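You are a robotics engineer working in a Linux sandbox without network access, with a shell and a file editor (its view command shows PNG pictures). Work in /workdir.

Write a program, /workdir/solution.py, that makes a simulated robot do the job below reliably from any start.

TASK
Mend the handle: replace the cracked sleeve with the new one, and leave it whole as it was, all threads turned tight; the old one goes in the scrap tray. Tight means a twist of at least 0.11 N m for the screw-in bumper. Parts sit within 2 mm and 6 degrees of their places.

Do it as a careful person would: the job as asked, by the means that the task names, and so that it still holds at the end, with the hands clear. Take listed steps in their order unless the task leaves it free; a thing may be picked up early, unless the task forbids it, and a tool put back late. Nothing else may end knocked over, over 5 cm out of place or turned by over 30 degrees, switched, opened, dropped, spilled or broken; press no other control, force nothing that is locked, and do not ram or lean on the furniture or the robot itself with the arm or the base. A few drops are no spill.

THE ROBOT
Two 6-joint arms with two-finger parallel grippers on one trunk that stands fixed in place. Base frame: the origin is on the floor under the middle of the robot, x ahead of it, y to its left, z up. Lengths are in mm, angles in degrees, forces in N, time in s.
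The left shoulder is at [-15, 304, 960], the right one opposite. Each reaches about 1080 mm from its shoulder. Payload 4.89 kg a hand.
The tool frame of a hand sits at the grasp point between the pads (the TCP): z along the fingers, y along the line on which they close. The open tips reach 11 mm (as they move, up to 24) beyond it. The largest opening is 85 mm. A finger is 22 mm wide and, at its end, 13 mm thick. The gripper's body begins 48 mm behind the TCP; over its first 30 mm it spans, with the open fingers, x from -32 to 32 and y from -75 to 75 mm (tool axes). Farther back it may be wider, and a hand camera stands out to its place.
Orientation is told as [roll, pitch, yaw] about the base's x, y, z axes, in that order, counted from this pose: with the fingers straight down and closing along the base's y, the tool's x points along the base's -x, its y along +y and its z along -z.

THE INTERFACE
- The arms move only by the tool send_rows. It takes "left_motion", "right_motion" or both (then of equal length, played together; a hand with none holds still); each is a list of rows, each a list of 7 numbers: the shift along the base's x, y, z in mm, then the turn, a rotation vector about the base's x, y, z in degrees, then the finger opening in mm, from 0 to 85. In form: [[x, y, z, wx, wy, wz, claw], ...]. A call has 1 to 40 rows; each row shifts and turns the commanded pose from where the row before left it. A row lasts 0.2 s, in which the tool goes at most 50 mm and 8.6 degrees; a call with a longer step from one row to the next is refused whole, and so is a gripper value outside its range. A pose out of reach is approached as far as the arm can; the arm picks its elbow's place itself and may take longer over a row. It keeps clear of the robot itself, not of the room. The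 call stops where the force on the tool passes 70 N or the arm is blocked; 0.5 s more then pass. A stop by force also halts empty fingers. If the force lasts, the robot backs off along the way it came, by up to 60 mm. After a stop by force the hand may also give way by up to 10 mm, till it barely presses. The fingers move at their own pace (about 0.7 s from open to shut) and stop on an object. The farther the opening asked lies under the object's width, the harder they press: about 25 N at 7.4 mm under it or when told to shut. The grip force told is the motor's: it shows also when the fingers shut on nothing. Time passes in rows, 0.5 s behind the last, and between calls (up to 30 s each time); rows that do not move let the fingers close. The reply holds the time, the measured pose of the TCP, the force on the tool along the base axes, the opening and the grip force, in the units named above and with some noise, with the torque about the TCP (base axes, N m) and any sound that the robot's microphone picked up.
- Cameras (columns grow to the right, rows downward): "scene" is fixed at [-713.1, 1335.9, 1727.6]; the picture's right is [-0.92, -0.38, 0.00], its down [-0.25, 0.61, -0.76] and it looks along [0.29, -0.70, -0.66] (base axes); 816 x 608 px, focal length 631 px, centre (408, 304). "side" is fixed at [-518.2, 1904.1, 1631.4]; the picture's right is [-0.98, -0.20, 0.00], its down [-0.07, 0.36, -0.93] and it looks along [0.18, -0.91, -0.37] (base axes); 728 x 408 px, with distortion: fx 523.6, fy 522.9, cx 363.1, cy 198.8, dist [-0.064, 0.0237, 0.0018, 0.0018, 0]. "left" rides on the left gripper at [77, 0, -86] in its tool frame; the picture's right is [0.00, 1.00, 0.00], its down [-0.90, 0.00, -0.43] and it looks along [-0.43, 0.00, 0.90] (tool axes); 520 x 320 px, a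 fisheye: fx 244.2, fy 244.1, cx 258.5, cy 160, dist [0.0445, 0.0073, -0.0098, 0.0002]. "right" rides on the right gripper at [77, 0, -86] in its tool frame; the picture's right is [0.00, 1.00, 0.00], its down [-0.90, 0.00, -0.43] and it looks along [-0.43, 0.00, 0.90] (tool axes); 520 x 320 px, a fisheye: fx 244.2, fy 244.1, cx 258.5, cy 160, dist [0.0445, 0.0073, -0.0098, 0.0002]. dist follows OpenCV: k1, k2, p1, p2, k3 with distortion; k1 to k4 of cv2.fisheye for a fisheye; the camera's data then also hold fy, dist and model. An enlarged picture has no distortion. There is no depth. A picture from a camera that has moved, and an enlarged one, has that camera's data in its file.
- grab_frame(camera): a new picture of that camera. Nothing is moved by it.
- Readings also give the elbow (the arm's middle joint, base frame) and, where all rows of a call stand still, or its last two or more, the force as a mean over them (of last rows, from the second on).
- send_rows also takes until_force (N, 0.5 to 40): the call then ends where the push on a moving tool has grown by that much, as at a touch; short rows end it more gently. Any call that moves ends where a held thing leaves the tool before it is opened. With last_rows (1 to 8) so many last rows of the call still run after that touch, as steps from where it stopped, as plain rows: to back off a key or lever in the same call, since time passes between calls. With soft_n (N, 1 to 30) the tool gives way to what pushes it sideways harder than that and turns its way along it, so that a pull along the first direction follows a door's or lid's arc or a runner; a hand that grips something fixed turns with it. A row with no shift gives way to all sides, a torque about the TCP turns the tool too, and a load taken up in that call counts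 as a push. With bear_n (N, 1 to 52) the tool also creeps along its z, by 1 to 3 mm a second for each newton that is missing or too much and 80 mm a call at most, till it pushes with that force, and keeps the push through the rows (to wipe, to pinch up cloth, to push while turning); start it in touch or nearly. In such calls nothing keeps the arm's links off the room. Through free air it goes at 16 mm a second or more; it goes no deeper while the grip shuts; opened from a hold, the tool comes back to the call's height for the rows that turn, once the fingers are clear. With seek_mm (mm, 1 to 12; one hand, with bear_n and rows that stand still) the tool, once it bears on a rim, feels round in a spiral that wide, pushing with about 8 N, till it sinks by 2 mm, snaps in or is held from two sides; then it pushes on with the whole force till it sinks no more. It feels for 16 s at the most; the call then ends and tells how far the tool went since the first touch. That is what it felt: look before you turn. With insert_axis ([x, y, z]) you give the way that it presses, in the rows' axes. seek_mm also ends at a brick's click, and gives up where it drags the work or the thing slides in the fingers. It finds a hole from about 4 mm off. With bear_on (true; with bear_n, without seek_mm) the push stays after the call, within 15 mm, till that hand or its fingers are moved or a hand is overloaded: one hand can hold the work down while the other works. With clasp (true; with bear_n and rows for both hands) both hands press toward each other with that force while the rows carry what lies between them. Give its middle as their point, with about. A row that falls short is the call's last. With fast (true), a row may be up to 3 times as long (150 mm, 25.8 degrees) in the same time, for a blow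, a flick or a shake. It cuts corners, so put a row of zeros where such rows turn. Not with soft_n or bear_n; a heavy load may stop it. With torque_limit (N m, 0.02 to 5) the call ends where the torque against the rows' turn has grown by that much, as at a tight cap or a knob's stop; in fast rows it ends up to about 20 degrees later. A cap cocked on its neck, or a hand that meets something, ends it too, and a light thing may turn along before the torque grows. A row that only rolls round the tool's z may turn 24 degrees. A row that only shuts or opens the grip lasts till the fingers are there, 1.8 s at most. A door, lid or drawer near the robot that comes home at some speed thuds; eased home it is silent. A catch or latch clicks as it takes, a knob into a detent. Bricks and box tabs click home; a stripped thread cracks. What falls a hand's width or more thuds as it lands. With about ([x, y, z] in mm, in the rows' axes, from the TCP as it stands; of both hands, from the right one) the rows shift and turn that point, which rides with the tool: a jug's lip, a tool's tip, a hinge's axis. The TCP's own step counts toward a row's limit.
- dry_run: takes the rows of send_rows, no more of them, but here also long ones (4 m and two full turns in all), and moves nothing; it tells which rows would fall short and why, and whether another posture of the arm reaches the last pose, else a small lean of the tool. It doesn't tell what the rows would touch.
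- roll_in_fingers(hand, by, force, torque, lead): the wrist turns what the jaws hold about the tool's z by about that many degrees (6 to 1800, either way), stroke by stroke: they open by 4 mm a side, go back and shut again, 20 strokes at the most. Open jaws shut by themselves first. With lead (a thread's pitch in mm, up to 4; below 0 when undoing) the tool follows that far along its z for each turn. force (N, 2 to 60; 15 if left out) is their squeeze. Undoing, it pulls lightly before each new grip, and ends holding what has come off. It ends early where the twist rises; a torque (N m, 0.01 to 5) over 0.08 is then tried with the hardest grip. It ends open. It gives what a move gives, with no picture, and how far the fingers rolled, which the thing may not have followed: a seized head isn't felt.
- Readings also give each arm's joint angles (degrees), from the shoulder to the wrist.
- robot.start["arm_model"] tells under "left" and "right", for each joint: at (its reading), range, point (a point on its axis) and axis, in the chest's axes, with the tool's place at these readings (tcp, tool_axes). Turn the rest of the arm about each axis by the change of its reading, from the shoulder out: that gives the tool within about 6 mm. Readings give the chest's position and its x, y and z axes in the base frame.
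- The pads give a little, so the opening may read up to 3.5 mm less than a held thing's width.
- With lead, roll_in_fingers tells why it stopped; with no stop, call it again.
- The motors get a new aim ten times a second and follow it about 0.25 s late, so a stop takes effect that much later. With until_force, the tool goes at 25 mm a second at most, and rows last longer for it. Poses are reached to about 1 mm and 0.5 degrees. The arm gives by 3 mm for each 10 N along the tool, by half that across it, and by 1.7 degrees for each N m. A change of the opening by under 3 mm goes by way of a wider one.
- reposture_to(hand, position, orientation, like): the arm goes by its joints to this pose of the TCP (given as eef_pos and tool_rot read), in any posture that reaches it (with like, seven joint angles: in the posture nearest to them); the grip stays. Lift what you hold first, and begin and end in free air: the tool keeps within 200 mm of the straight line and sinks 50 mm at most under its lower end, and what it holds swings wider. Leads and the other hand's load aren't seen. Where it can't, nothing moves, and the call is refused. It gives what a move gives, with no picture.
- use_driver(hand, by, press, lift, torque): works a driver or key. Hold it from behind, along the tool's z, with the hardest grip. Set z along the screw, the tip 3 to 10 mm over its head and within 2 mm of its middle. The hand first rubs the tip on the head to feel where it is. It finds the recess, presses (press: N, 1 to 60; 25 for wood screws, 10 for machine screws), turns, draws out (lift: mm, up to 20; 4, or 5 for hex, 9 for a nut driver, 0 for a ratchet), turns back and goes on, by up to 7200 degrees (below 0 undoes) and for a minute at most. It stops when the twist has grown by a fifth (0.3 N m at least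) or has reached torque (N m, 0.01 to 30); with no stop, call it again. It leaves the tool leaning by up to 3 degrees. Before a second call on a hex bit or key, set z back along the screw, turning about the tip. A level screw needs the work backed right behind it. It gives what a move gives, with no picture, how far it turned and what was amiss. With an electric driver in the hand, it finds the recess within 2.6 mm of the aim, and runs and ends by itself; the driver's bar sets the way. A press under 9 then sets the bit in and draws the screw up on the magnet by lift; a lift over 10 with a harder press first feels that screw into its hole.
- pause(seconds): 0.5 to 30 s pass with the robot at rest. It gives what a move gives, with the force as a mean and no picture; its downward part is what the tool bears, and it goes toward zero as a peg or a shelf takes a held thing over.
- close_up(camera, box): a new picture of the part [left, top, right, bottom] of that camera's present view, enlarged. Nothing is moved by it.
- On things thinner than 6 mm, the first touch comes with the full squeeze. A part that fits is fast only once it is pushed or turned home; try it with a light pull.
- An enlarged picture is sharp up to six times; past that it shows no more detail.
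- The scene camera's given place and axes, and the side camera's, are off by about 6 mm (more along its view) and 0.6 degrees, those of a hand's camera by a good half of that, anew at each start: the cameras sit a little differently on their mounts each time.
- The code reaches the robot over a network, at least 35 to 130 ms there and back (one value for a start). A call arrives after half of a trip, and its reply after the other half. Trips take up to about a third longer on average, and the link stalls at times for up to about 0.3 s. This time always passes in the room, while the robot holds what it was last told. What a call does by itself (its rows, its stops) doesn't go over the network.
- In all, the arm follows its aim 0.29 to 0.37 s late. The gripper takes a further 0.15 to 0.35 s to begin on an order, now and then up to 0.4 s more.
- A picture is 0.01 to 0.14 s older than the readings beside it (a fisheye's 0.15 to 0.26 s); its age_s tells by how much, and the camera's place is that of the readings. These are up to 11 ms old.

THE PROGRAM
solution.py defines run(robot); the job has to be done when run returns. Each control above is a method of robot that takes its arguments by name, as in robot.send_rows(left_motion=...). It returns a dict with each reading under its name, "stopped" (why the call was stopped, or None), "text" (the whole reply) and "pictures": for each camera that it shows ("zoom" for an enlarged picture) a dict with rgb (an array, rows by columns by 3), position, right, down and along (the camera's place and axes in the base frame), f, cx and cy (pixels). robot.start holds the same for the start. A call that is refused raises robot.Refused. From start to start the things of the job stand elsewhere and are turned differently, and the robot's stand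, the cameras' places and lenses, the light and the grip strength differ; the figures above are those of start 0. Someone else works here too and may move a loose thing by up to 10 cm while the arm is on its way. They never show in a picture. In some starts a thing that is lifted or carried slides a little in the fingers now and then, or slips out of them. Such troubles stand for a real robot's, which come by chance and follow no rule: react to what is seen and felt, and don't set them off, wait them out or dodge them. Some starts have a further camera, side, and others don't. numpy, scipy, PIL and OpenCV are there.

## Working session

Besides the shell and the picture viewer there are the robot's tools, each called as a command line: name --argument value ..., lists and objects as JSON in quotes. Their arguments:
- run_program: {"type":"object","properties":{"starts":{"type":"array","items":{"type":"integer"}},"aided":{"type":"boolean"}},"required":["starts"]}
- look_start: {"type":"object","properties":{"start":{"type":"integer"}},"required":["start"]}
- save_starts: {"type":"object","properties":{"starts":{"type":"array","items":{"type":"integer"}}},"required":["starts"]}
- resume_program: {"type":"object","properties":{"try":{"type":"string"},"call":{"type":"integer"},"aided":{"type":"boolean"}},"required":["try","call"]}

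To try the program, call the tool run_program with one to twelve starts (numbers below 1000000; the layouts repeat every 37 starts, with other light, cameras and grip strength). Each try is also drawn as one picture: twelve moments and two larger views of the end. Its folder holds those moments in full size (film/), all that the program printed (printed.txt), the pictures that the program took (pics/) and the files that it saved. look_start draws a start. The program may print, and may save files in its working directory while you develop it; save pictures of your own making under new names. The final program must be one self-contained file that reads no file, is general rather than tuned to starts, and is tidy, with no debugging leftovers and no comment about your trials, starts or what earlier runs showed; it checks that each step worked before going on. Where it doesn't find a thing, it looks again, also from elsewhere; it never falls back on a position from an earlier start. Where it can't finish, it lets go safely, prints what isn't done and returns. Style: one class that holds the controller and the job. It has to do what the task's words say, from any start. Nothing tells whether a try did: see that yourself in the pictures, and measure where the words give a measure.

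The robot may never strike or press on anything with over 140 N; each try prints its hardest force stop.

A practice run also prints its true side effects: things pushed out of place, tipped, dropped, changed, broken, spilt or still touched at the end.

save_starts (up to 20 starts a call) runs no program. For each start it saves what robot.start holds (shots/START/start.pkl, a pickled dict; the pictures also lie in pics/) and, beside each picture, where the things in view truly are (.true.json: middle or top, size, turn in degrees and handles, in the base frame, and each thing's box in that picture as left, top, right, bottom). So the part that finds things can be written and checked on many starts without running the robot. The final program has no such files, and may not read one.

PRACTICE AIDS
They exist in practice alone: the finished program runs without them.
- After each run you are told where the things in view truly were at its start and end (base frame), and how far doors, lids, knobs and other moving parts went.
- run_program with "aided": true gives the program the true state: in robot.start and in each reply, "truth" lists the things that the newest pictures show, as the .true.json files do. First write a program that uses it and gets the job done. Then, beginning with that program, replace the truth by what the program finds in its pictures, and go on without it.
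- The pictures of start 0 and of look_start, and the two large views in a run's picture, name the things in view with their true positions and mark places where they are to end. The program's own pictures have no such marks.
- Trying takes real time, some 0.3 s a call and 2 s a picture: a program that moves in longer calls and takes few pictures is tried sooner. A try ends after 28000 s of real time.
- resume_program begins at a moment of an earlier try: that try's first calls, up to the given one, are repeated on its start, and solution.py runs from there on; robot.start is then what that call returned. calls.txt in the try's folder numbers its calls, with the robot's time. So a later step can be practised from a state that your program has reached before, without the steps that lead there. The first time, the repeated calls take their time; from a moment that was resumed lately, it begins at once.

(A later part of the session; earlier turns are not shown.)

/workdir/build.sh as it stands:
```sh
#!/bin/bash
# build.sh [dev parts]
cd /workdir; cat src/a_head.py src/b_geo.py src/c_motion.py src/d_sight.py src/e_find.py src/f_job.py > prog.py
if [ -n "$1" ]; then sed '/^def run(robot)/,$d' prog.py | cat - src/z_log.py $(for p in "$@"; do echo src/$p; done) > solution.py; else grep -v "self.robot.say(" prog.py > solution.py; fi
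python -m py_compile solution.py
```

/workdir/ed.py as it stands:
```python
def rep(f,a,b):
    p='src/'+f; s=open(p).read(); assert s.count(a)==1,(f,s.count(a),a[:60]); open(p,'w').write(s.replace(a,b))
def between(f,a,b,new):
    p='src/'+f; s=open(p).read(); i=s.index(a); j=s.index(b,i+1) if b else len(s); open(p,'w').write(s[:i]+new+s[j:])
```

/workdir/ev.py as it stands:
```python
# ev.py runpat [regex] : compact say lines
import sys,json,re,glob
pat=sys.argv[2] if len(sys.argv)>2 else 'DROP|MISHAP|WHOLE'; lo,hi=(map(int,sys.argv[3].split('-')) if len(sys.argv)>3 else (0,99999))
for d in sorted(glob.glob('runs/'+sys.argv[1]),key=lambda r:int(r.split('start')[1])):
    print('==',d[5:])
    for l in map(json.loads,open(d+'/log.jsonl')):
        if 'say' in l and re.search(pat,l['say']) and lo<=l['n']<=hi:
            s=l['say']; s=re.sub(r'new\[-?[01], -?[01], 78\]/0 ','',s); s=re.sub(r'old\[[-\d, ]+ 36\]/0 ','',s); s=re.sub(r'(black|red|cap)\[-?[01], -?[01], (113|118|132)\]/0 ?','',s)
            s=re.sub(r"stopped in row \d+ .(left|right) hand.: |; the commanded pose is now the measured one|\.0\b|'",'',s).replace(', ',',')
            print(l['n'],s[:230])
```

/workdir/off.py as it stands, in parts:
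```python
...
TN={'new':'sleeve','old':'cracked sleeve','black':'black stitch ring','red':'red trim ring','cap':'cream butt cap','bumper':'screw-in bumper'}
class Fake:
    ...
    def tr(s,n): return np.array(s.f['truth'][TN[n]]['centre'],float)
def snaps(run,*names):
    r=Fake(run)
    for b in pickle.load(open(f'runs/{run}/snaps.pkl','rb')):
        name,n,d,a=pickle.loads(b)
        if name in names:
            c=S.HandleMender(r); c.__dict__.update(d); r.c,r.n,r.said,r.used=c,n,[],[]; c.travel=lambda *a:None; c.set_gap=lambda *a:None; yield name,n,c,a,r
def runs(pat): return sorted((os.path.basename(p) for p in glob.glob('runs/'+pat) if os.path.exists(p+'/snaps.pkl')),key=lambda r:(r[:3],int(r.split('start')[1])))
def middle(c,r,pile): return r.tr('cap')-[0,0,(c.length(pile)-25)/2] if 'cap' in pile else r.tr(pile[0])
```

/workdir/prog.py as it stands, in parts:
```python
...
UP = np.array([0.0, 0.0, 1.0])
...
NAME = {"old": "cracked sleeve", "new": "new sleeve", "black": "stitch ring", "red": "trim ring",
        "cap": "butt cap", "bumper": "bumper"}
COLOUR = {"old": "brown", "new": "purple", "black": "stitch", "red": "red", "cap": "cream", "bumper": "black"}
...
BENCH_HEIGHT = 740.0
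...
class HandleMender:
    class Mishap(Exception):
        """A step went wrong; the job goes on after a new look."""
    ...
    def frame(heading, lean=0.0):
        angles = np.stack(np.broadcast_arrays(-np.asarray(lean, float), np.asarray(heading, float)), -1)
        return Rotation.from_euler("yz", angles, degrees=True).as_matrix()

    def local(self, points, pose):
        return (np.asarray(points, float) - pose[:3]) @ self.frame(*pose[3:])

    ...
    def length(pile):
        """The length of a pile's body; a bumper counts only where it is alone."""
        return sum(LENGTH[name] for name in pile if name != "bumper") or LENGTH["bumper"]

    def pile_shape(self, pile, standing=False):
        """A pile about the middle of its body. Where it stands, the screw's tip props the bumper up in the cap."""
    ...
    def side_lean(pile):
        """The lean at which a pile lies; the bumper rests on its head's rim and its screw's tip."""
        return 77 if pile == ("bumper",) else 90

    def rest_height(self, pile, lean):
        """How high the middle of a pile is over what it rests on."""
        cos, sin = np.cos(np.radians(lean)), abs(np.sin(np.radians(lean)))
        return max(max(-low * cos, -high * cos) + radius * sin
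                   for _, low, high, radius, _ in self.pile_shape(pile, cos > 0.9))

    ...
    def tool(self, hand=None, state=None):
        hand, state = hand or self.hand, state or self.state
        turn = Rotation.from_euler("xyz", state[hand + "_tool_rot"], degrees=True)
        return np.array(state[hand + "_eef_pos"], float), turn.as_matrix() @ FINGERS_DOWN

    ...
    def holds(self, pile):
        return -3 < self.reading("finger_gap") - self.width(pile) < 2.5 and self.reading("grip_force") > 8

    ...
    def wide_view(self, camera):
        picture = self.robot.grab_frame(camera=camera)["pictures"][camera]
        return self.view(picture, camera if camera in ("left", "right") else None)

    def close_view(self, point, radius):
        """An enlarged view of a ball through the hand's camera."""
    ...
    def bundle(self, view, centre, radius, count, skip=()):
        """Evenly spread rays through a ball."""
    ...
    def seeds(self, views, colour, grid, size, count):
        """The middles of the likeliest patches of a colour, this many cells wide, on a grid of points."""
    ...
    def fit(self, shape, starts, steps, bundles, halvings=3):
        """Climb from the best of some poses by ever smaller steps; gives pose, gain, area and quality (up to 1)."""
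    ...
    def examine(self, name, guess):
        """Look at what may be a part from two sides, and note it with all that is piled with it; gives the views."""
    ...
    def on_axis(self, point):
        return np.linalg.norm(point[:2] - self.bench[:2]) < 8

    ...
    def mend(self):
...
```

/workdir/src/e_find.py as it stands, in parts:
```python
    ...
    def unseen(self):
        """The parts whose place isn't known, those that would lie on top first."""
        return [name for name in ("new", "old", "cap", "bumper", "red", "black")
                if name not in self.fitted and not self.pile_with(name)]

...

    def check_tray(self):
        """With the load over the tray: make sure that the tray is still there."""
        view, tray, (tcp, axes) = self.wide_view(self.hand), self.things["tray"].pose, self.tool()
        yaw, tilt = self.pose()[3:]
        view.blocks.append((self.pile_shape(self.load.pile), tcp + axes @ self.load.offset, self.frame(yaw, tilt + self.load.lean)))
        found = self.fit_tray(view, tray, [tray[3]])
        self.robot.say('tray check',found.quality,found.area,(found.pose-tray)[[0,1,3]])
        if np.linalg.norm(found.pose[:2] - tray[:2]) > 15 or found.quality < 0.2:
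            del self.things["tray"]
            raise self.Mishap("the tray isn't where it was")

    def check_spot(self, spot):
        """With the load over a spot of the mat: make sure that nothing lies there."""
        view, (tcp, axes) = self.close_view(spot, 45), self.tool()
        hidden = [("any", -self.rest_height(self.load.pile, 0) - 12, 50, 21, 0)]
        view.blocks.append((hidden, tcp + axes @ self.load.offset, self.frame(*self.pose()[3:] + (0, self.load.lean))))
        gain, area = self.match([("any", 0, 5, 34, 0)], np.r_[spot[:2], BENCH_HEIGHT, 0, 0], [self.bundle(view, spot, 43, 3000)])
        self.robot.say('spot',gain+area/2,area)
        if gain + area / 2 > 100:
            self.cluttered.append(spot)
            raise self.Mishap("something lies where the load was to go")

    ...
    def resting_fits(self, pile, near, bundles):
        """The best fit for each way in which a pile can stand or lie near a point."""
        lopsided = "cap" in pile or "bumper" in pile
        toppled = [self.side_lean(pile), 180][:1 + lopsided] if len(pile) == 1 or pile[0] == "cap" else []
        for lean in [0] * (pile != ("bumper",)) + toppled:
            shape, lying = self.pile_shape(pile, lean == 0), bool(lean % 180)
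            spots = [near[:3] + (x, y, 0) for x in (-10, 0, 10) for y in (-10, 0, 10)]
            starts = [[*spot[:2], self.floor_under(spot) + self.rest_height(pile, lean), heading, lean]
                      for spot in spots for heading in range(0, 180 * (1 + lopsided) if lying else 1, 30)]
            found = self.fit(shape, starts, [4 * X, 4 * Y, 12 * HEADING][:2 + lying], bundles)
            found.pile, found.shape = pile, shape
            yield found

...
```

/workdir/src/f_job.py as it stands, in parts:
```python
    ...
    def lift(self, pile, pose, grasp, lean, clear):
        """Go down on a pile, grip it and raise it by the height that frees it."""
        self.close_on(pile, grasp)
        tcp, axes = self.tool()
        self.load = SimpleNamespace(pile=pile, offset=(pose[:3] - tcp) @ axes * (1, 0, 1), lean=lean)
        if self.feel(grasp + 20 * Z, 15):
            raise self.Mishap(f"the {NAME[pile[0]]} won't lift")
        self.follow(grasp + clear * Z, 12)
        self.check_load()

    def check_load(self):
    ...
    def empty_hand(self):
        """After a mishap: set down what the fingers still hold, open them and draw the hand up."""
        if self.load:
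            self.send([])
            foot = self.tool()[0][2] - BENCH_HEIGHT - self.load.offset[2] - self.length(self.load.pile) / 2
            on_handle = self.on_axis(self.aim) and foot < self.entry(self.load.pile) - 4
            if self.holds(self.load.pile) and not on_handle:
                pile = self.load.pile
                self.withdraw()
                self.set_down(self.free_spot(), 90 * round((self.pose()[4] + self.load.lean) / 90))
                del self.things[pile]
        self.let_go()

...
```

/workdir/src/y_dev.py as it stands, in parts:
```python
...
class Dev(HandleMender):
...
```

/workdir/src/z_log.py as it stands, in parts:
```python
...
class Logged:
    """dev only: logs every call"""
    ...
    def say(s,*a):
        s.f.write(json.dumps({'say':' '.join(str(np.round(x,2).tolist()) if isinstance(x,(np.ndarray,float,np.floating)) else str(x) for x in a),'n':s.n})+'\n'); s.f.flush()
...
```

```bash
cd /workdir; grep -n -A28 "def check_load\|def see_load\|def measure_load" old/src_018/*.py | cut -c1-200 | head -70; cat off.py data.py | cut -c1-220
```

```text
old/src_018/f_job.py:49:    def check_load(self):
old/src_018/f_job.py-50-        """Make sure that the load is held, and see if it has slid in the fingers or lost a ring."""
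old/src_018/f_job.py-51-        load = self.load
old/src_018/f_job.py-52-        if not self.holds(load.pile):
old/src_018/f_job.py-53-            raise self.Mishap(f"the {NAME[load.pile[0]]} slipped out of the fingers")
old/src_018/f_job.py-54-        (tcp, axes), (yaw, tilt) = self.tool(), self.pose()[3:]
old/src_018/f_job.py-55-        pose = np.r_[tcp + axes @ load.offset, yaw, tilt + load.lean]
old/src_018/f_job.py-56-        bundles = [self.bundle(self.close_view(pose[:3] - 5 * UP, 50), pose[:3] - 5 * UP, 48, 8000)]
old/src_018/f_job.py-57-        rings = len({"black", "red"} & set(load.pile[:-1]))
old/src_018/f_job.py-58-        fits = {load.pile[lost:]: self.fit(self.pile_shape(load.pile[lost:]), pose - np.outer(range(-6, 30, 3), Z),
old/src_018/f_job.py-59-                                           [1.5 * Z], bundles) for lost in range(rings + 1)}
old/src_018/f_job.py-60-        pile = max(fits, key=lambda pile: fits[pile].gain + self.ring_credit(bundles[0].view, self.pile_shape(pile), fits[pile].pose))
old/src_018/f_job.py-61-        found = fits[pile]
old/src_018/f_job.py-62-        forward = np.r_[self.frame(yaw)[:, 0], 0, 0]
old/src_018/f_job.py-63-        loose = self.fit(self.pile_shape(pile), found.pose, [2 * forward, 2 * Z, 4 * LEAN], bundles)
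old/src_018/f_job.py-64-        self.robot.say('load',pile,[round(f.gain) for f in fits.values()],found.quality,(found.pose-pose)[2],'loose',loose.gain,(loose.pose-pose)@forward,(loose.pose-pose)[[2,4
old/src_018/f_job.py-65-        if loose.gain > found.gain + 0.15 * found.area and loose.pose[2] < pose[2] + 4:
old/src_018/f_job.py-66-            found = loose
old/src_018/f_job.py-67-        load.pile, load.offset, load.lean = pile, (found.pose[:3] - tcp) @ axes, found.pose[4] - tilt
old/src_018/f_job.py-68-
old/src_018/f_job.py-69-    def pick_up(self, pile, target, leans):
old/src_018/f_job.py-70-        """Pick up a loose pile so that it can be put at a target; gives its lean there, None if that can't be."""
old/src_018/f_job.py-71-        for _ in range(3):
old/src_018/f_job.py-72-            pose = self.things[pile].pose
old/src_018/f_job.py-73-            floor = pose[2] - self.rest_height(pile, pose[4])
old/src_018/f_job.py-74-            plan = self.plan_grasp(pile, pose, floor, target, leans, [pile])
old/src_018/f_job.py-75-            if plan is None:
old/src_018/f_job.py-76-                return None
old/src_018/f_job.py-77-            grasp, lean, new_lean = plan
--
old/src_018/y_dev.py:14:    def check_load(s):
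old/src_018/y_dev.py-15-        before=s.load.offset.copy(); super().check_load()
old/src_018/y_dev.py-16-        if s.robot.truth:
old/src_018/y_dev.py-17-            tcp,axes=s.tool(); t=(s.true_middle(s.load.pile)-tcp)@axes; s.robot.say('ERR load',s.load.pile[0],'before',before-t,'after',s.load.offset-t,'tilt',s.robot.truth[TN[
old/src_018/y_dev.py-18-    def step(s):
old/src_018/y_dev.py-19-        try: return super().step()
old/src_018/y_dev.py-20-        except s.Mishap as m:
old/src_018/y_dev.py-21-            s.robot.say('MISHAP',s.robot.tag,m,'tcp',s.local(s.tool()[0],s.bench).round(),s.reading('finger_gap'),s.where() if s.robot.truth else ''); raise
old/src_018/y_dev.py-22-def tagged(name):
old/src_018/y_dev.py-23-    def f(s,*a,**k):
old/src_018/y_dev.py-24-        old=s.robot.tag; s.robot.tag=name
old/src_018/y_dev.py-25-        r=getattr(HandleMender,name)(s,*a,**k); s.robot.tag=old; return r
old/src_018/y_dev.py-26-    setattr(Dev,name,f)
old/src_018/y_dev.py-27-for n in('inspect_handle','take_stock','examine','lift','pick_up','pull_off','set_down','put_on','empty_hand','unscrew','screw_in'): tagged(n)
old/src_018/y_dev.py-28-def run(robot):
old/src_018/y_dev.py-29-    Dev(Logged(robot)).mend()
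old/src_018/y_dev.py-30-import pickle,copy
old/src_018/y_dev.py-31-SNAPS=[]
old/src_018/y_dev.py-32-def recorded(name):
old/src_018/y_dev.py-33-    inner=getattr(Dev,name)
old/src_018/y_dev.py-34-    def f(s,*a):
old/src_018/y_dev.py-35-        d={k:v for k,v in s.__dict__.items() if k!='robot'}; d['state']={k:v for k,v in s.state.items() if k not in('pictures','truth','arm_model','text')}
old/src_018/y_dev.py-36-        SNAPS.append(pickle.dumps((name,s.robot.n,d,a))); pickle.dump(SNAPS,open('snaps.pkl','wb'))
old/src_018/y_dev.py-37-        return inner(s,*a)
old/src_018/y_dev.py-38-    setattr(Dev,name,f)
old/src_018/y_dev.py-39-for n in('measure_handle','inspect_handle','take_stock','examine','check_load','check_tray','check_pile','set_down','pick_up'): recorded(n)
# offline helpers
from data import *; import ast,types,time,sys,pickle
import prog as S
np.set_printoptions(suppress=True,precision=2,linewidth=200)
AM=ast.literal_eval(open('runs/004_start0/printed.txt').read().split('\n')[1])
def mk(start=None): return S.HandleMender(types.SimpleNamespace(start=start or {},say=print))
def shot(s):
    d,th=load(s); d['arm_model']=AM; h,R=frame(th); return mk(d),d,th,np.r_[h[:2],740,th['cracked sleeve']['yaw']+90,0]
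def truthful(s):
    c,d,th,b=shot(s); c.bench=b; c.note_handle(); c.choose_arm(); t=th['scrap tray']; tp=np.array(t.get('top',t.get('centre')))
    c.note('tray',S.TRAY,[*tp[:2],740,t['yaw'],0]); c.note(('new',),c.pile_shape(('new',)),[*th['sleeve']['centre'],0,0]); return c
def V(c,f): c.state=f['state']; c.hand=f['hand']; return c.view(f['pic'],f['hand'])
PAL=np.array([(200,90,0),(0,160,0),(120,180,230),(0,230,230),(200,0,170),(20,60,130),(255,255,255),(70,70,70),(0,0,255)],float)
def allrays(v):
    from vis0 import pixel_rays
    p=dict(v.picture); p['right'],p['down'],p['along']=v.axes.T; return pixel_rays(p)
def classim(c,v):
    r=allrays(v); b=np.nan_to_num(c.beliefs(v,v.origin+100*r)[:,:9]); return (b@PAL).clip(0,255).reshape(v.picture['rgb'].shape).astype(np.uint8)
def overlay(c,v,shape,pose,im=None,col=(0,255,0)):
    r=allrays(v); pose=np.asarray(pose,float); t,l=c.cast(shape,pose[None,:3],c.frame(pose[3],pose[4])[None],v.origin,r); l=l.reshape(v.picture['rgb'].shape[:2])
    im=bgr(v.picture) if im is None else im; e=(l!=np.roll(l,1,0))|(l!=np.roll(l,1,1)); im[e]=col; return im
def gamma(im,g=0.7): return (255*(im/255.)**g).astype(np.uint8)
TN={'new':'sleeve','old':'cracked sleeve','black':'black stitch ring','red':'red trim ring','cap':'cream butt cap','bumper':'screw-in bumper'}
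class Fake:
    Refused=KeyError
    def __init__(s,run):
        s.fs=frames(run); L=json.loads(open(f'runs/{run}/log.jsonl').readline()); s.hand=s.fs[0]['hand']
        s.start={**L,'arm_model':AM,'pictures':{h:loadpic(f'runs/{run}/pics/000_{h}.png') for h in('left','right')}}; s.said=[]
    def say(s,*a): s.said.append(' '.join(str(np.round(x,2).tolist()) if isinstance(x,(np.ndarray,float,np.floating)) else str(x) for x in a))
    def pic(s,key,zoom):
        s.f=f=next(f for f in s.fs if f['n']>s.n and f['zoom']==zoom); s.n=f['n']; s.c.state=f['state']; s.used.append(f); return {'pictures':{key:f['pic']}}
    def grab_frame(s,camera): return s.pic(camera,False)
    def close_up(s,camera,box): return s.pic('zoom',True)
    def tr(s,n): return np.array(s.f['truth'][TN[n]]['centre'],float)
def snaps(run,*names):
    r=Fake(run)
    for b in pickle.load(open(f'runs/{run}/snaps.pkl','rb')):
        name,n,d,a=pickle.loads(b)
        if name in names:
            c=S.HandleMender(r); c.__dict__.update(d); r.c,r.n,r.said,r.used=c,n,[],[]; c.travel=lambda *a:None; c.set_gap=lambda *a:None; yield name,n,c,a,r
def runs(pat): return sorted((os.path.basename(p) for p in glob.glob('runs/'+pat) if os.path.exists(p+'/snaps.pkl')),key=lambda r:(r[:3],int(r.split('start')[1])))
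def middle(c,r,pile): return r.tr('cap')-[0,0,(c.length(pile)-25)/2] if 'cap' in pile else r.tr(pile[0])
import json,glob,os,numpy as np,cv2
from dev import *
from scipy.spatial.transform import Rotation
def frames(run,pat=None,kind=None):
    import re
    L=[json.loads(l) for l in open(f'runs/{run}/log.jsonl')]; L=[l for l in L if 'call' in l]
    hand='left' if any('left_motion' in l.get('args',{}) for l in L) else 'right'
    files=sorted((f for f in glob.glob(f'runs/{run}/pics/*.png') if not os.path.basename(f).startswith('000')),key=lambda f:int(os.path.basename(f).split('_')[0]))
    truth={};k=0;out=[];st=None
    for l in L:
        truth={**truth,**l['truth']}
        if hand+'_eef_pos' in l: st=l
        if l['call'] in('grab_frame','close_up'):
            f=files[k];k+=1
            if pat and not re.search(pat,l['tag']): continue
            if kind and (kind=='zoom')!=(l['call']=='close_up'): continue
            out.append(dict(run=run,file=f,pic=loadpic(f),tag=l['tag'],zoom=l['call']=='close_up',truth=truth,state=st,hand=hand,n=l['n'],gap=st[hand+'_finger_gap'],tcp=np.array(st[hand+'_eef_pos']),axes=Rotation.from_eu
    return out
def bgr(p): return p['rgb'][...,::-1].copy()
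```

```bash
cd /workdir
cat > t22.py <<'EOF'
from off import *
E=[]
for run in runs('018*'):
    for name,n,c,a,r in snaps(run,'check_load'):
        load=c.load; pile=load.pile
        if c.length(pile)<20: continue
        (tcp,axes),(yaw,tilt)=c.tool(),c.pose()[3:]
        pose=np.r_[tcp+axes@load.offset,yaw,tilt+load.lean]
        try: v=c.close_view(pose[:3],50)
        except StopIteration: continue
        if r.f['n']!=n+1: continue
        true=middle(c,r,pile)
        out=[]
        for fake in (0,8,20):
            p=pose.copy(); p[2]=true[2]+fake
            b=[c.bundle(v,p[:3]-8*S.UP,50,5000)]
            f=c.fit(c.pile_shape(pile),p-np.outer(range(0,33,3),S.Z),[1.5*S.Z],b,1)
            out+=[f.pose[2]-true[2],f.quality]
        E.append(out)
        if max(np.abs(out[::2]))>3 or min(out[1::2])<0.4: print(run,n,pile[0],len(pile),round(pose[2]-true[2],1),np.round(out,2),int(f.area),tilt.round())
E=np.array(E); print(len(E),E.mean(0),E.std(0))
EOF
python t22.py 2>&1 | tail -50
```

```text
018_start0 93 old 1 -28.5 [6.75 0.69 6.5  0.7  5.75 0.71] 1039 -38.0
018_start0 117 new 1 3.3 [3.75 0.85 3.5  0.85 3.5  0.86] 1748 -0.0
018_start4 96 old 1 1.8 [-3.    0.87 -3.25  0.87 -3.25  0.87] 1559 -0.0
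018_start4 116 new 1 0.9 [-3.75  0.84 -4.    0.84 -3.25  0.83] 1559 -0.0
018_start5 73 black 4 -0.4 [5.25 0.85 5.   0.84 5.   0.84] 1448 0.0
018_start5 75 black 4 7.0 [5.25 0.83 5.75 0.83 5.   0.83] 1446 0.0
018_start5 92 old 1 1.4 [4.5  0.79 4.25 0.79 5.   0.79] 1735 0.0
018_start5 94 old 1 5.6 [3.75 0.89 3.5  0.9  3.5  0.89] 1698 0.0
018_start5 139 black 4 -0.6 [3.   0.83 3.5  0.82 2.75 0.84] 1382 0.0
018_start5 141 black 4 2.4 [4.5  0.86 3.5  0.87 4.25 0.87] 1413 0.0
018_start6 115 new 1 1.5 [-4.5   0.53 -4.    0.53 -4.75  0.53] 1446 -5.0
018_start7 92 old 1 0.3 [3.   0.68 9.5  0.62 8.75 0.61] 1872 0.0
018_start7 114 new 1 -0.3 [-3.    0.68 -7.    0.69 -3.25  0.68] 1965 30.0
018_start7 147 black 4 -1.7 [-3.    0.85 -3.25  0.86 -4.    0.86] 1291 -0.0
018_start8 98 old 1 -2.2 [-3.75  0.84 -4.    0.85 -4.    0.85] 1625 5.0
018_start9 119 new 1 -1.0 [-3.    0.87 -3.25  0.87 -3.25  0.85] 1589 -0.0
018_start9 121 new 1 1.9 [-3.    0.8  -3.25  0.8  -2.5   0.78] 1603 -0.0
018_start10 97 old 1 -0.3 [2.25 0.6  2.75 0.61 3.5  0.61] 1694 -0.0
018_start10 121 new 1 3.3 [-4.5   0.79 -4.75  0.79 -4.75  0.8 ] 1515 0.0
018_start10 147 black 4 -0.9 [-3.    0.84 -3.25  0.85 -3.25  0.85] 1267 -0.0
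018_start11 72 black 4 0.3 [3.   0.8  3.5  0.79 2.75 0.81] 1396 -0.0
018_start11 74 black 4 2.6 [4.5  0.89 4.25 0.89 5.   0.88] 1441 -0.0
018_start11 95 old 1 -2.8 [3.   0.81 3.5  0.8  2.75 0.81] 1685 0.0
018_start11 187 black 4 0.9 [3.75 0.86 4.25 0.85 4.25 0.85] 1416 0.0
018_start11 189 red 3 3.8 [3.   0.81 3.5  0.8  3.5  0.8 ] 1284 0.0
018_start11 193 red 3 2.7 [5.25 0.83 5.75 0.83 5.75 0.84] 1322 0.0
018_start11 281 black 4 -1.1 [3.   0.87 3.5  0.85 3.5  0.85] 1404 -0.0
018_start11 287 red 3 1.3 [3.75 0.9  4.25 0.88 3.5  0.9 ] 1278 -0.0
018_start27 127 new 1 -0.5 [-8.25  0.56 -7.    0.55 -7.    0.55] 1008 -25.0
018_start27 129 new 1 -3.7 [-5.25  0.25 -4.75  0.25 -4.    0.24] 1063 -25.0
107 [0.12 0.78 0.12 0.78 0.17 0.78] [2.66 0.1  2.85 0.1  2.72 0.1 ]
```

```bash
cd /workdir; cp -r src old/src_023; cat > e.py <<'EOF'
from ed import *
rep('f_job.py','''    def check_load(self):
        if not self.holds(self.load.pile):
            raise self.Mishap(f"the {NAME[self.load.pile[0]]} slipped out of the fingers")

''','')
rep('e_find.py','''    def check_tray(self):
        """With the load over the tray: make sure that the tray is still there."""
        view, tray, (tcp, axes) = self.wide_view(self.hand), self.things["tray"].pose, self.tool()
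        yaw, tilt = self.pose()[3:]
        view.blocks.append((self.pile_shape(self.load.pile), tcp + axes @ self.load.offset, self.frame(yaw, tilt + self.load.lean)))
''','''    def load_pose(self):
        tcp, axes = self.tool()
        return np.r_[tcp + axes @ self.load.offset, self.pose()[3:] + (0, self.load.lean)]

    def check_hold(self):
        if not self.holds(self.load.pile):
            raise self.Mishap(f"the {NAME[self.load.pile[0]]} slipped out of the fingers")

    def check_load(self):
        """Make sure that the load is still held; and, if it is long enough to slide, that it hasn't."""
        self.check_hold()
        pile, pose = self.load.pile, self.load_pose()
        if self.length(pile) > 20:
            middle = pose[:3] - 8 * UP
            bundles = [self.bundle(self.close_view(middle, 55), middle, 53, 5000)]
            found = self.fit(self.pile_shape(pile), pose - np.outer(range(0, 33, 3), Z), [1.5 * Z], bundles, 1)
            self.robot.say('sag',pile[0],pose[2]-found.pose[2],found.quality,found.area)
            if found.pose[2] < pose[2] - 10 and found.quality > 0.4:
                self.load.offset += (found.pose - pose)[:3] @ self.tool()[1]
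                raise self.Mishap(f"the {NAME[pile[-1]]} has slid in the fingers")

    def check_tray(self):
        """With the load over the tray: make sure that the tray is still there."""
        view, tray, load = self.wide_view(self.hand), self.things["tray"].pose, self.load_pose()
        view.blocks.append((self.pile_shape(self.load.pile), load[:3], self.frame(*load[3:])))
''')
rep('e_find.py','''        view, (tcp, axes) = self.close_view(spot, 45), self.tool()
        hidden = [("any", -self.rest_height(self.load.pile, 0) - 12, 50, 21, 0)]
        view.blocks.append((hidden, tcp + axes @ self.load.offset, self.frame(*self.pose()[3:] + (0, self.load.lean))))
''','''        view, load = self.close_view(spot, 45), self.load_pose()
        hidden = [("any", -self.rest_height(self.load.pile, 0) - 12, 50, 21, 0)]
        view.blocks.append((hidden, load[:3], self.frame(*load[3:])))
''')
rep('f_job.py','''            self.check_load()
            x, y, short''','''            self.check_hold()
            x, y, short''')
rep('f_job.py','''            foot = self.tool()[0][2] - BENCH_HEIGHT - self.load.offset[2] - self.length(self.load.pile) / 2
''','''            foot = self.load_pose()[2] - BENCH_HEIGHT - self.length(self.load.pile) / 2
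''')
rep('e_find.py','''        toppled = [self.side_lean(pile), 180][:1 + lopsided] if len(pile) == 1 or pile[0] == "cap" else []
        for lean in [0] * (pile != ("bumper",)) + toppled:
''','''        toppled = [self.side_lean(pile), 180][:1 + lopsided] if len(pile) == 1 or pile[0] == "cap" else []
        propped = [25] if pile == ("cap", "bumper") else []  # on the cap's rim and the screw's tip
        for lean in [0] + toppled + propped:
''')
EOF
python e.py; ./build.sh y_dev.py; python ev.py '023_start18' 'guess|examine|MISHAP' 80-140 | head -40
```

```text
== 023_start18
81 guess cap [-116.72,-5.7,15.5] [195,90] 0.61 870.85
85 examine cap (cap,) [-118.45,-3.19,15.5] [121.5,90] 0.34 2033.49 [(594,1,0),(623,1,180),(693,1,90)]
85 guess cap [244.06,120.04,15.5] [234,90] 0.98 452.39
89 examine cap (cap,bumper) [299.76,131.54,26.5] [0,180] 0.62 450.13 [(255,1,90),(263,1,180),(278,2,180)]
89 guess cap [241.12,117.01,15.5] [240,90] 0.98 446.73
93 examine cap (cap,bumper) [295.1,131.72,26.5] [0,180] 0.62 506.68 [(303,2,0),(304,1,180),(316,2,180)]
93 guess cap [239.89,116.35,15.5] [60,90] 0.98 429.77
97 examine cap (cap,bumper) [295.64,131.38,26.5] [0,180] 0.6 560.96 [(313,1,90),(322,1,0),(335,2,180)]
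97 guess bumper [-123.25,-6.18,13.66] [97.5,77] 0.36 2278.91
101 examine bumper (bumper,) [-121.83,-6.21,13.66] [94.5,77] 0.43 1438.6 [(357,1,180),(584,2,90),(619,1,77)]
101 guess bumper [139.11,-53.39,13.66] [6,77] 0.64 627.69
105 examine bumper (cap,bumper) [204.76,-60.78,26.5] [0,180] 0.3 40.72 [(0,2,0),(11,1,180),(12,2,180)]
105 guess bumper [-245.54,-146.29,13.66] [157.5,77] 0.1 571.14
105 guess bumper [-245.26,-98.98,13.66] [282,77] 0.05 740.79
107 guess cap [-110.64,-4.56,15.5] [175.5,90] 0.74 1063.11
111 examine cap (cap,) [-116.24,-0.93,15.5] [81,90] 0.36 2105.87 [(606,1,0),(643,1,180),(757,1,90)]
111 guess cap [-220.65,220.91,15.5] [322.5,90] 0.54 983.95
115 examine cap (cap,bumper) [-275.19,170.85,15.5] [96,90] 0.24 280.48 [(0,2,0),(0,2,180),(66,2,90)]
115 guess cap [-220.4,221.55,15.5] [129,90] 0.53 989.6
119 examine cap (cap,bumper) [-274.93,171.49,15.5] [96,90] 0.25 291.79 [(0,2,0),(0,2,180),(72,2,90)]
119 guess cap [-219.59,85.24,15.5] [-39,90] 0.4 1068.77
123 examine cap (cap,) [-304.47,83.75,12.5] [0,0] 0 0 [(0,2,0),(0,2,90),(0,2,180)]
123 guess bumper [-123.46,0,13.66] [58.5,77] 0.4 2850.05
127 examine bumper (bumper,) [-121.37,-2.15,13.66] [43.5,77] 0.35 1300.62 [(308,1,180),(439,2,90),(460,1,77)]
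127 guess bumper [-196.79,-95.28,13.66] [319.5,77] 0.65 231.85
131 examine bumper (cap,bumper) [-107.82,-103.75,15.5] [255,90] 0.08 42.98 [(0,2,0),(0,2,180),(3,2,90)]
131 guess bumper [-198.05,-106.74,13.66] [319.5,77] 0.69 214.88
135 examine bumper (cap,bumper) [-124.48,-105.07,12.5] [0,0] 0 0 [(0,2,0),(0,2,90),(0,2,180)]
135 guess bumper [-196.78,-101.94,13.66] [246,77] 0.72 186.61
139 examine bumper (cap,bumper) [-118,-106.36,15.5] [220.5,90] 0 2.26 [(0,2,0),(0,2,90),(0,2,180)]
```

```bash
cd /workdir; cat > t23.py <<'EOF'
from off import *
for run in sys.argv[1:]:
  for name,n,c,a,r in snaps(run,'examine'):
    nm,g=a
    before=set(c.things)
    try: c.examine(nm,g)
    except StopIteration: continue
    new=set(c.things)-before
    if new or np.linalg.norm(r.tr(nm)-g.pose[:3])<35:
        print(run[4:],n,r.said[-1][8:150],'TRUE',c.local(r.tr(nm),c.bench).round(),r.f['truth'][TN[nm]].get('tilt'),'ACC' if new else '')
EOF
python t23.py 023_start18 2>&1 | head; python t23.py 022_start{12,3,35,36,5,8} 023_start{14,4,9} | grep -E "\(.cap., .bumper.\)|cap \(" | cut -c1-200
```

```text
start18 16 new ('new',) [-127.94, -105.46, 32.0] [0.0, 0.0] 0.82 3908.64 [(1237, 1, 90), (3206, 1, 0)] TRUE [-128. -104.   32.] 0 ACC
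start18 81 cap ('cap', 'bumper') [-119.46, 0.0, 17.88] [6.0, 25.0] 0.67 2485.88 [(623, 1, 180), (693, 1, 90), (1677, 2, 25)] TRUE [-119.    0.   18.] 24 ACC
start18 97 bumper ('cap', 'bumper') [-119.27, -0.23, 17.88] [12.0, 25.0] 0.67 2467.78 [(584, 2, 90), (619, 1, 77), (1665, 2, 25)] TRUE [-120.    0.   23.] 37 ACC
start18 107 cap ('cap', 'bumper') [-119.4, 0.88, 17.88] [6.0, 25.0] 0.7 2553.74 [(643, 1, 180), (757, 1, 90), (1794, 2, 25)] TRUE [-119.    0.   18.] 24 ACC
start18 123 bumper ('cap', 'bumper') [-119.9, 1.36, 17.88] [367.5, 25.0] 0.68 2436.12 [(460, 1, 77), (621, 1, 0), (1651, 2, 25)] TRUE [-120.    0.   23.] 37 ACC
start18 141 cap ('cap', 'bumper') [-119.86, 0.83, 17.88] [6.0, 25.0] 0.7 2429.33 [(604, 1, 180), (701, 1, 90), (1691, 2, 25)] TRUE [-119.    0.   18.] 24 ACC
start18 145 bumper ('cap', 'bumper') [-119.24, 0.54, 17.88] [13.5, 25.0] 0.69 2461.0 [(558, 2, 90), (606, 1, 77), (1698, 2, 25)] TRUE [-120.    0.   23.] 37 ACC
start18 149 bumper ('cap', 'bumper') [-119.5, 0.76, 17.88] [372.0, 25.0] 0.71 2449.69 [(497, 1, 77), (618, 1, 0), (1727, 2, 25)] TRUE [-120.    0.   23.] 37 ACC
start18 163 cap ('cap', 'bumper') [-119.09, 1.7, 17.88] [9.0, 25.0] 0.7 2510.76 [(660, 1, 180), (768, 1, 90), (1748, 2, 25)] TRUE [-119.    0.   18.] 24 ACC
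start18 175 bumper ('cap', 'bumper') [-119.19, -0.63, 17.88] [10.5, 25.0] 0.69 2456.47 [(559, 2, 90), (616, 1, 77), (1697, 2, 25)] TRUE [-120.    0.   23.] 37 ACC
Still running in the background as job /tmp/bash_jobs.1000/ed51f2bb38d2 (pid 6692).
```

```bash
tail -n +11 /tmp/bash_jobs.1000/ed51f2bb38d2/stdout | cut -c1-190 | head -50; cat /tmp/bash_jobs.1000/ed51f2bb38d2/stderr | tail -3
```

```text
start12 197 cap ('cap', 'bumper') [-76.49, -19.52, 15.5] [199.5, 90.0] 0.74 2483.62 [(1403, 2, 25), (1527, 1, 90), (1832, 2, 90)] TRUE [-76. -20.  15.] 90 ACC
start12 386 cap ('black', 'red', 'cap', 'bumper') [-99.98, 28.0, 17.5] [0.0, 0.0] 0.7 3268.51 [(2168, 2, 0), (2195, 3, 0), (2285, 4, 0)] TRUE [-101.   28.   22.] 0 ACC
start12 489 cap ('cap', 'bumper') [-111.47, 60.48, 15.5] [256.5, 90.0] 0.7 2501.71 [(1134, 1, 180), (1311, 1, 90), (1762, 2, 90)] TRUE [-111.   60.   15.] 90 ACC
start3 241 cap ('black', 'red', 'cap') [-12.6, -95.94, 17.5] [0.0, 0.0] 0.68 2632.91 [(1390, 2, 0), (1511, 2, 180), (1791, 3, 0)] TRUE [-11. -95.  22.] 0 ACC
start35 193 cap ('cap',) [-61.66, 23.65, 15.5] [231.0, 90.0] 0.84 1999.56 [(1491, 1, 0), (1504, 1, 180), (1673, 1, 90)] TRUE [-63.  23.  15.] 90 ACC
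start36 231 cap ('black', 'red', 'cap', 'bumper') [-87.63, 20.53, 17.5] [0.0, 0.0] 0.79 3284.35 [(2378, 2, 0), (2508, 3, 0), (2598, 4, 0)] TRUE [-88.  20.  22.] 0 ACC
start36 354 cap ('cap', 'bumper') [-108.82, -11.92, 15.5] [133.5, 90.0] 0.79 2601.24 [(1318, 2, 0), (1547, 1, 90), (2064, 2, 90)] TRUE [-110.  -10.   17.] 103 ACC
start36 555 cap ('black', 'red', 'cap', 'bumper') [-69.07, 40.76, 17.5] [0.0, 0.0] 0.76 3293.39 [(2347, 2, 0), (2481, 3, 0), (2501, 4, 0)] TRUE [-70.  39.  22.] 0 ACC
start5 226 cap ('black', 'red', 'cap', 'bumper') [-102.54, 6.77, 17.5] [0.0, 0.0] 0.78 3257.2 [(2245, 2, 0), (2294, 3, 0), (2551, 4, 0)] TRUE [-102.    7.   22.] 0 ACC
start5 295 cap ('cap', 'bumper') [-77.31, -0.7, 15.5] [3.0, 90.0] 0.83 2626.12 [(1363, 3, 0), (1437, 1, 90), (2189, 2, 90)] TRUE [-75.  -3.  15.] 90 ACC
start5 324 cap ('cap', 'bumper') [-78.02, -0.0, 15.5] [0.0, 90.0] 0.9 2684.93 [(1477, 1, 0), (1565, 1, 90), (2422, 2, 90)] TRUE [-75.  -3.  15.] 90 ACC
start8 252 cap ('black', 'red', 'cap', 'bumper') [-114.59, 3.0, 17.5] [0.0, 0.0] 0.71 3254.94 [(2138, 2, 0), (2174, 3, 0), (2311, 4, 0)] TRUE [-114.    5.   22.] 0 ACC
start8 330 cap ('black', 'red', 'cap', 'bumper') [-107.65, 10.65, 17.5] [0.0, 0.0] 0.76 3263.99 [(2231, 2, 0), (2269, 3, 0), (2484, 4, 0)] TRUE [-107.   11.   22.] 0 ACC
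start8 431 cap ('black', 'red', 'cap', 'bumper') [-114.59, 1.59, 17.5] [0.0, 0.0] 0.71 3259.47 [(2108, 2, 0), (2189, 3, 0), (2313, 4, 0)] TRUE [-114.    2.   22.] 0 ACC
start14 234 cap ('cap',) [100.5, -21.0, 12.5] [0.0, 180.0] 0.76 2090.04 [(1390, 1, 90), (1500, 1, 0), (1582, 1, 180)] TRUE [ 99. -20.  13.] 180 ACC
start14 311 cap ('cap',) [-119.0, -120.5, 15.5] [12.0, 90.0] 0.92 1764.32 [(1391, 1, 180), (1396, 1, 0), (1631, 1, 90)] TRUE [-120. -121.   16.] 90 ACC
start14 338 cap ('cap',) [-81.5, 47.5, 12.5] [0.0, 0.0] 0.68 2114.92 [(1301, 1, 90), (1435, 1, 180), (1448, 1, 0)] TRUE [-82.  47.  12.] 0 ACC
start4 291 cap ('cap', 'bumper') [-20.82, -138.77, 12.5] [0.0, 0.0] 0.85 3001.6 [(2403, 4, 0), (2445, 3, 0), (2555, 2, 0)] TRUE [ -20. -140.   12.] 0 ACC
start9 347 cap ('cap',) [101.98, -42.56, 12.5] [0.0, 0.0] 0.81 2060.63 [(1460, 1, 90), (1658, 1, 180), (1678, 1, 0)] TRUE [102. -42.  13.] 180 ACC
start9 499 cap ('cap',) [99.86, -43.27, 12.5] [0.0, 0.0] 0.85 1051.81 [(836, 1, 90), (890, 1, 180), (897, 1, 0)] TRUE [102. -42.  13.] 180 ACC
start9 547 cap ('cap',) [101.63, -42.91, 12.5] [0.0, 180.0] 0.51 2105.87 [(976, 1, 90), (1068, 1, 0), (1084, 1, 180)] TRUE [102. -42.  13.] 180 ACC
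start9 612 cap ('cap',) [102.33, -42.91, 12.5] [0.0, 180.0] 0.85 2108.13 [(1602, 1, 90), (1765, 1, 0), (1797, 1, 180)] TRUE [102. -42.  13.] 180 ACC
start9 673 cap ('cap',) [99.86, -43.98, 12.5] [0.0, 0.0] 0.88 1045.02 [(825, 1, 90), (921, 1, 180), (924, 1, 0)] TRUE [102. -42.  13.] 180 ACC
start9 741 cap ('cap',) [101.62, -42.2, 12.5] [0.0, 180.0] 0.68 2126.23 [(1302, 1, 90), (1371, 1, 0), (1440, 1, 180)] TRUE [102. -42.  13.] 180 ACC
```

```bash
cd /workdir; cat > e.py <<'EOF'
from ed import *
between('e_find.py','        guesses = []\n','    def take_stock','''        guesses, examined = [], []
        for seed in self.seeds(views, COLOUR[name], grid, 7, 4):
            bundles = [self.bundle(view, seed, 60, 2000) for view in views]
            guesses.append(max(self.resting_fits((name,), seed, bundles), key=lambda found: found.gain))
        for guess in sorted(guesses, key=lambda guess: -guess.gain):
            self.robot.say('guess',name,self.local(guess.pose[:3],self.bench),guess.pose[3:],guess.quality,guess.area)
            fresh = all(np.linalg.norm(guess.pose[:3] - point) > 20 for point in examined)
            if name in self.unseen() and fresh and guess.quality > 0.25 and guess.area > 150:
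                views += self.examine(name, guess)
                examined.append(guess.pose[:3])

''')
EOF
python e.py; cat > src/y_slide.py <<'EOF'

# dev only: grips too high without knowing, as after a slide
class Slide(Dev):
    def lift(s,pile,pose,grasp,lean,clear):
        key=(pile,s.on_axis(pose)); dz=0
        if key not in s.done and s.length(pile)>20:
            s.done.add(key)
            if s.rng.random()<0.6: dz=s.rng.uniform(5,25); s.robot.say('SLIDE',pile,round(dz))
        Dev.lift(s,pile,pose+dz*Z,grasp+dz*Z,lean,clear-dz)
    def work(s):
        s.rng=np.random.default_rng(int(abs(s.robot.start['left_eef_pos'][0])*10)); s.done=set(); super().work()
def run(robot):
    Slide(Logged(robot)).mend()
EOF
./build.sh y_dev.py y_slide.py
```

```text
(no output)
```

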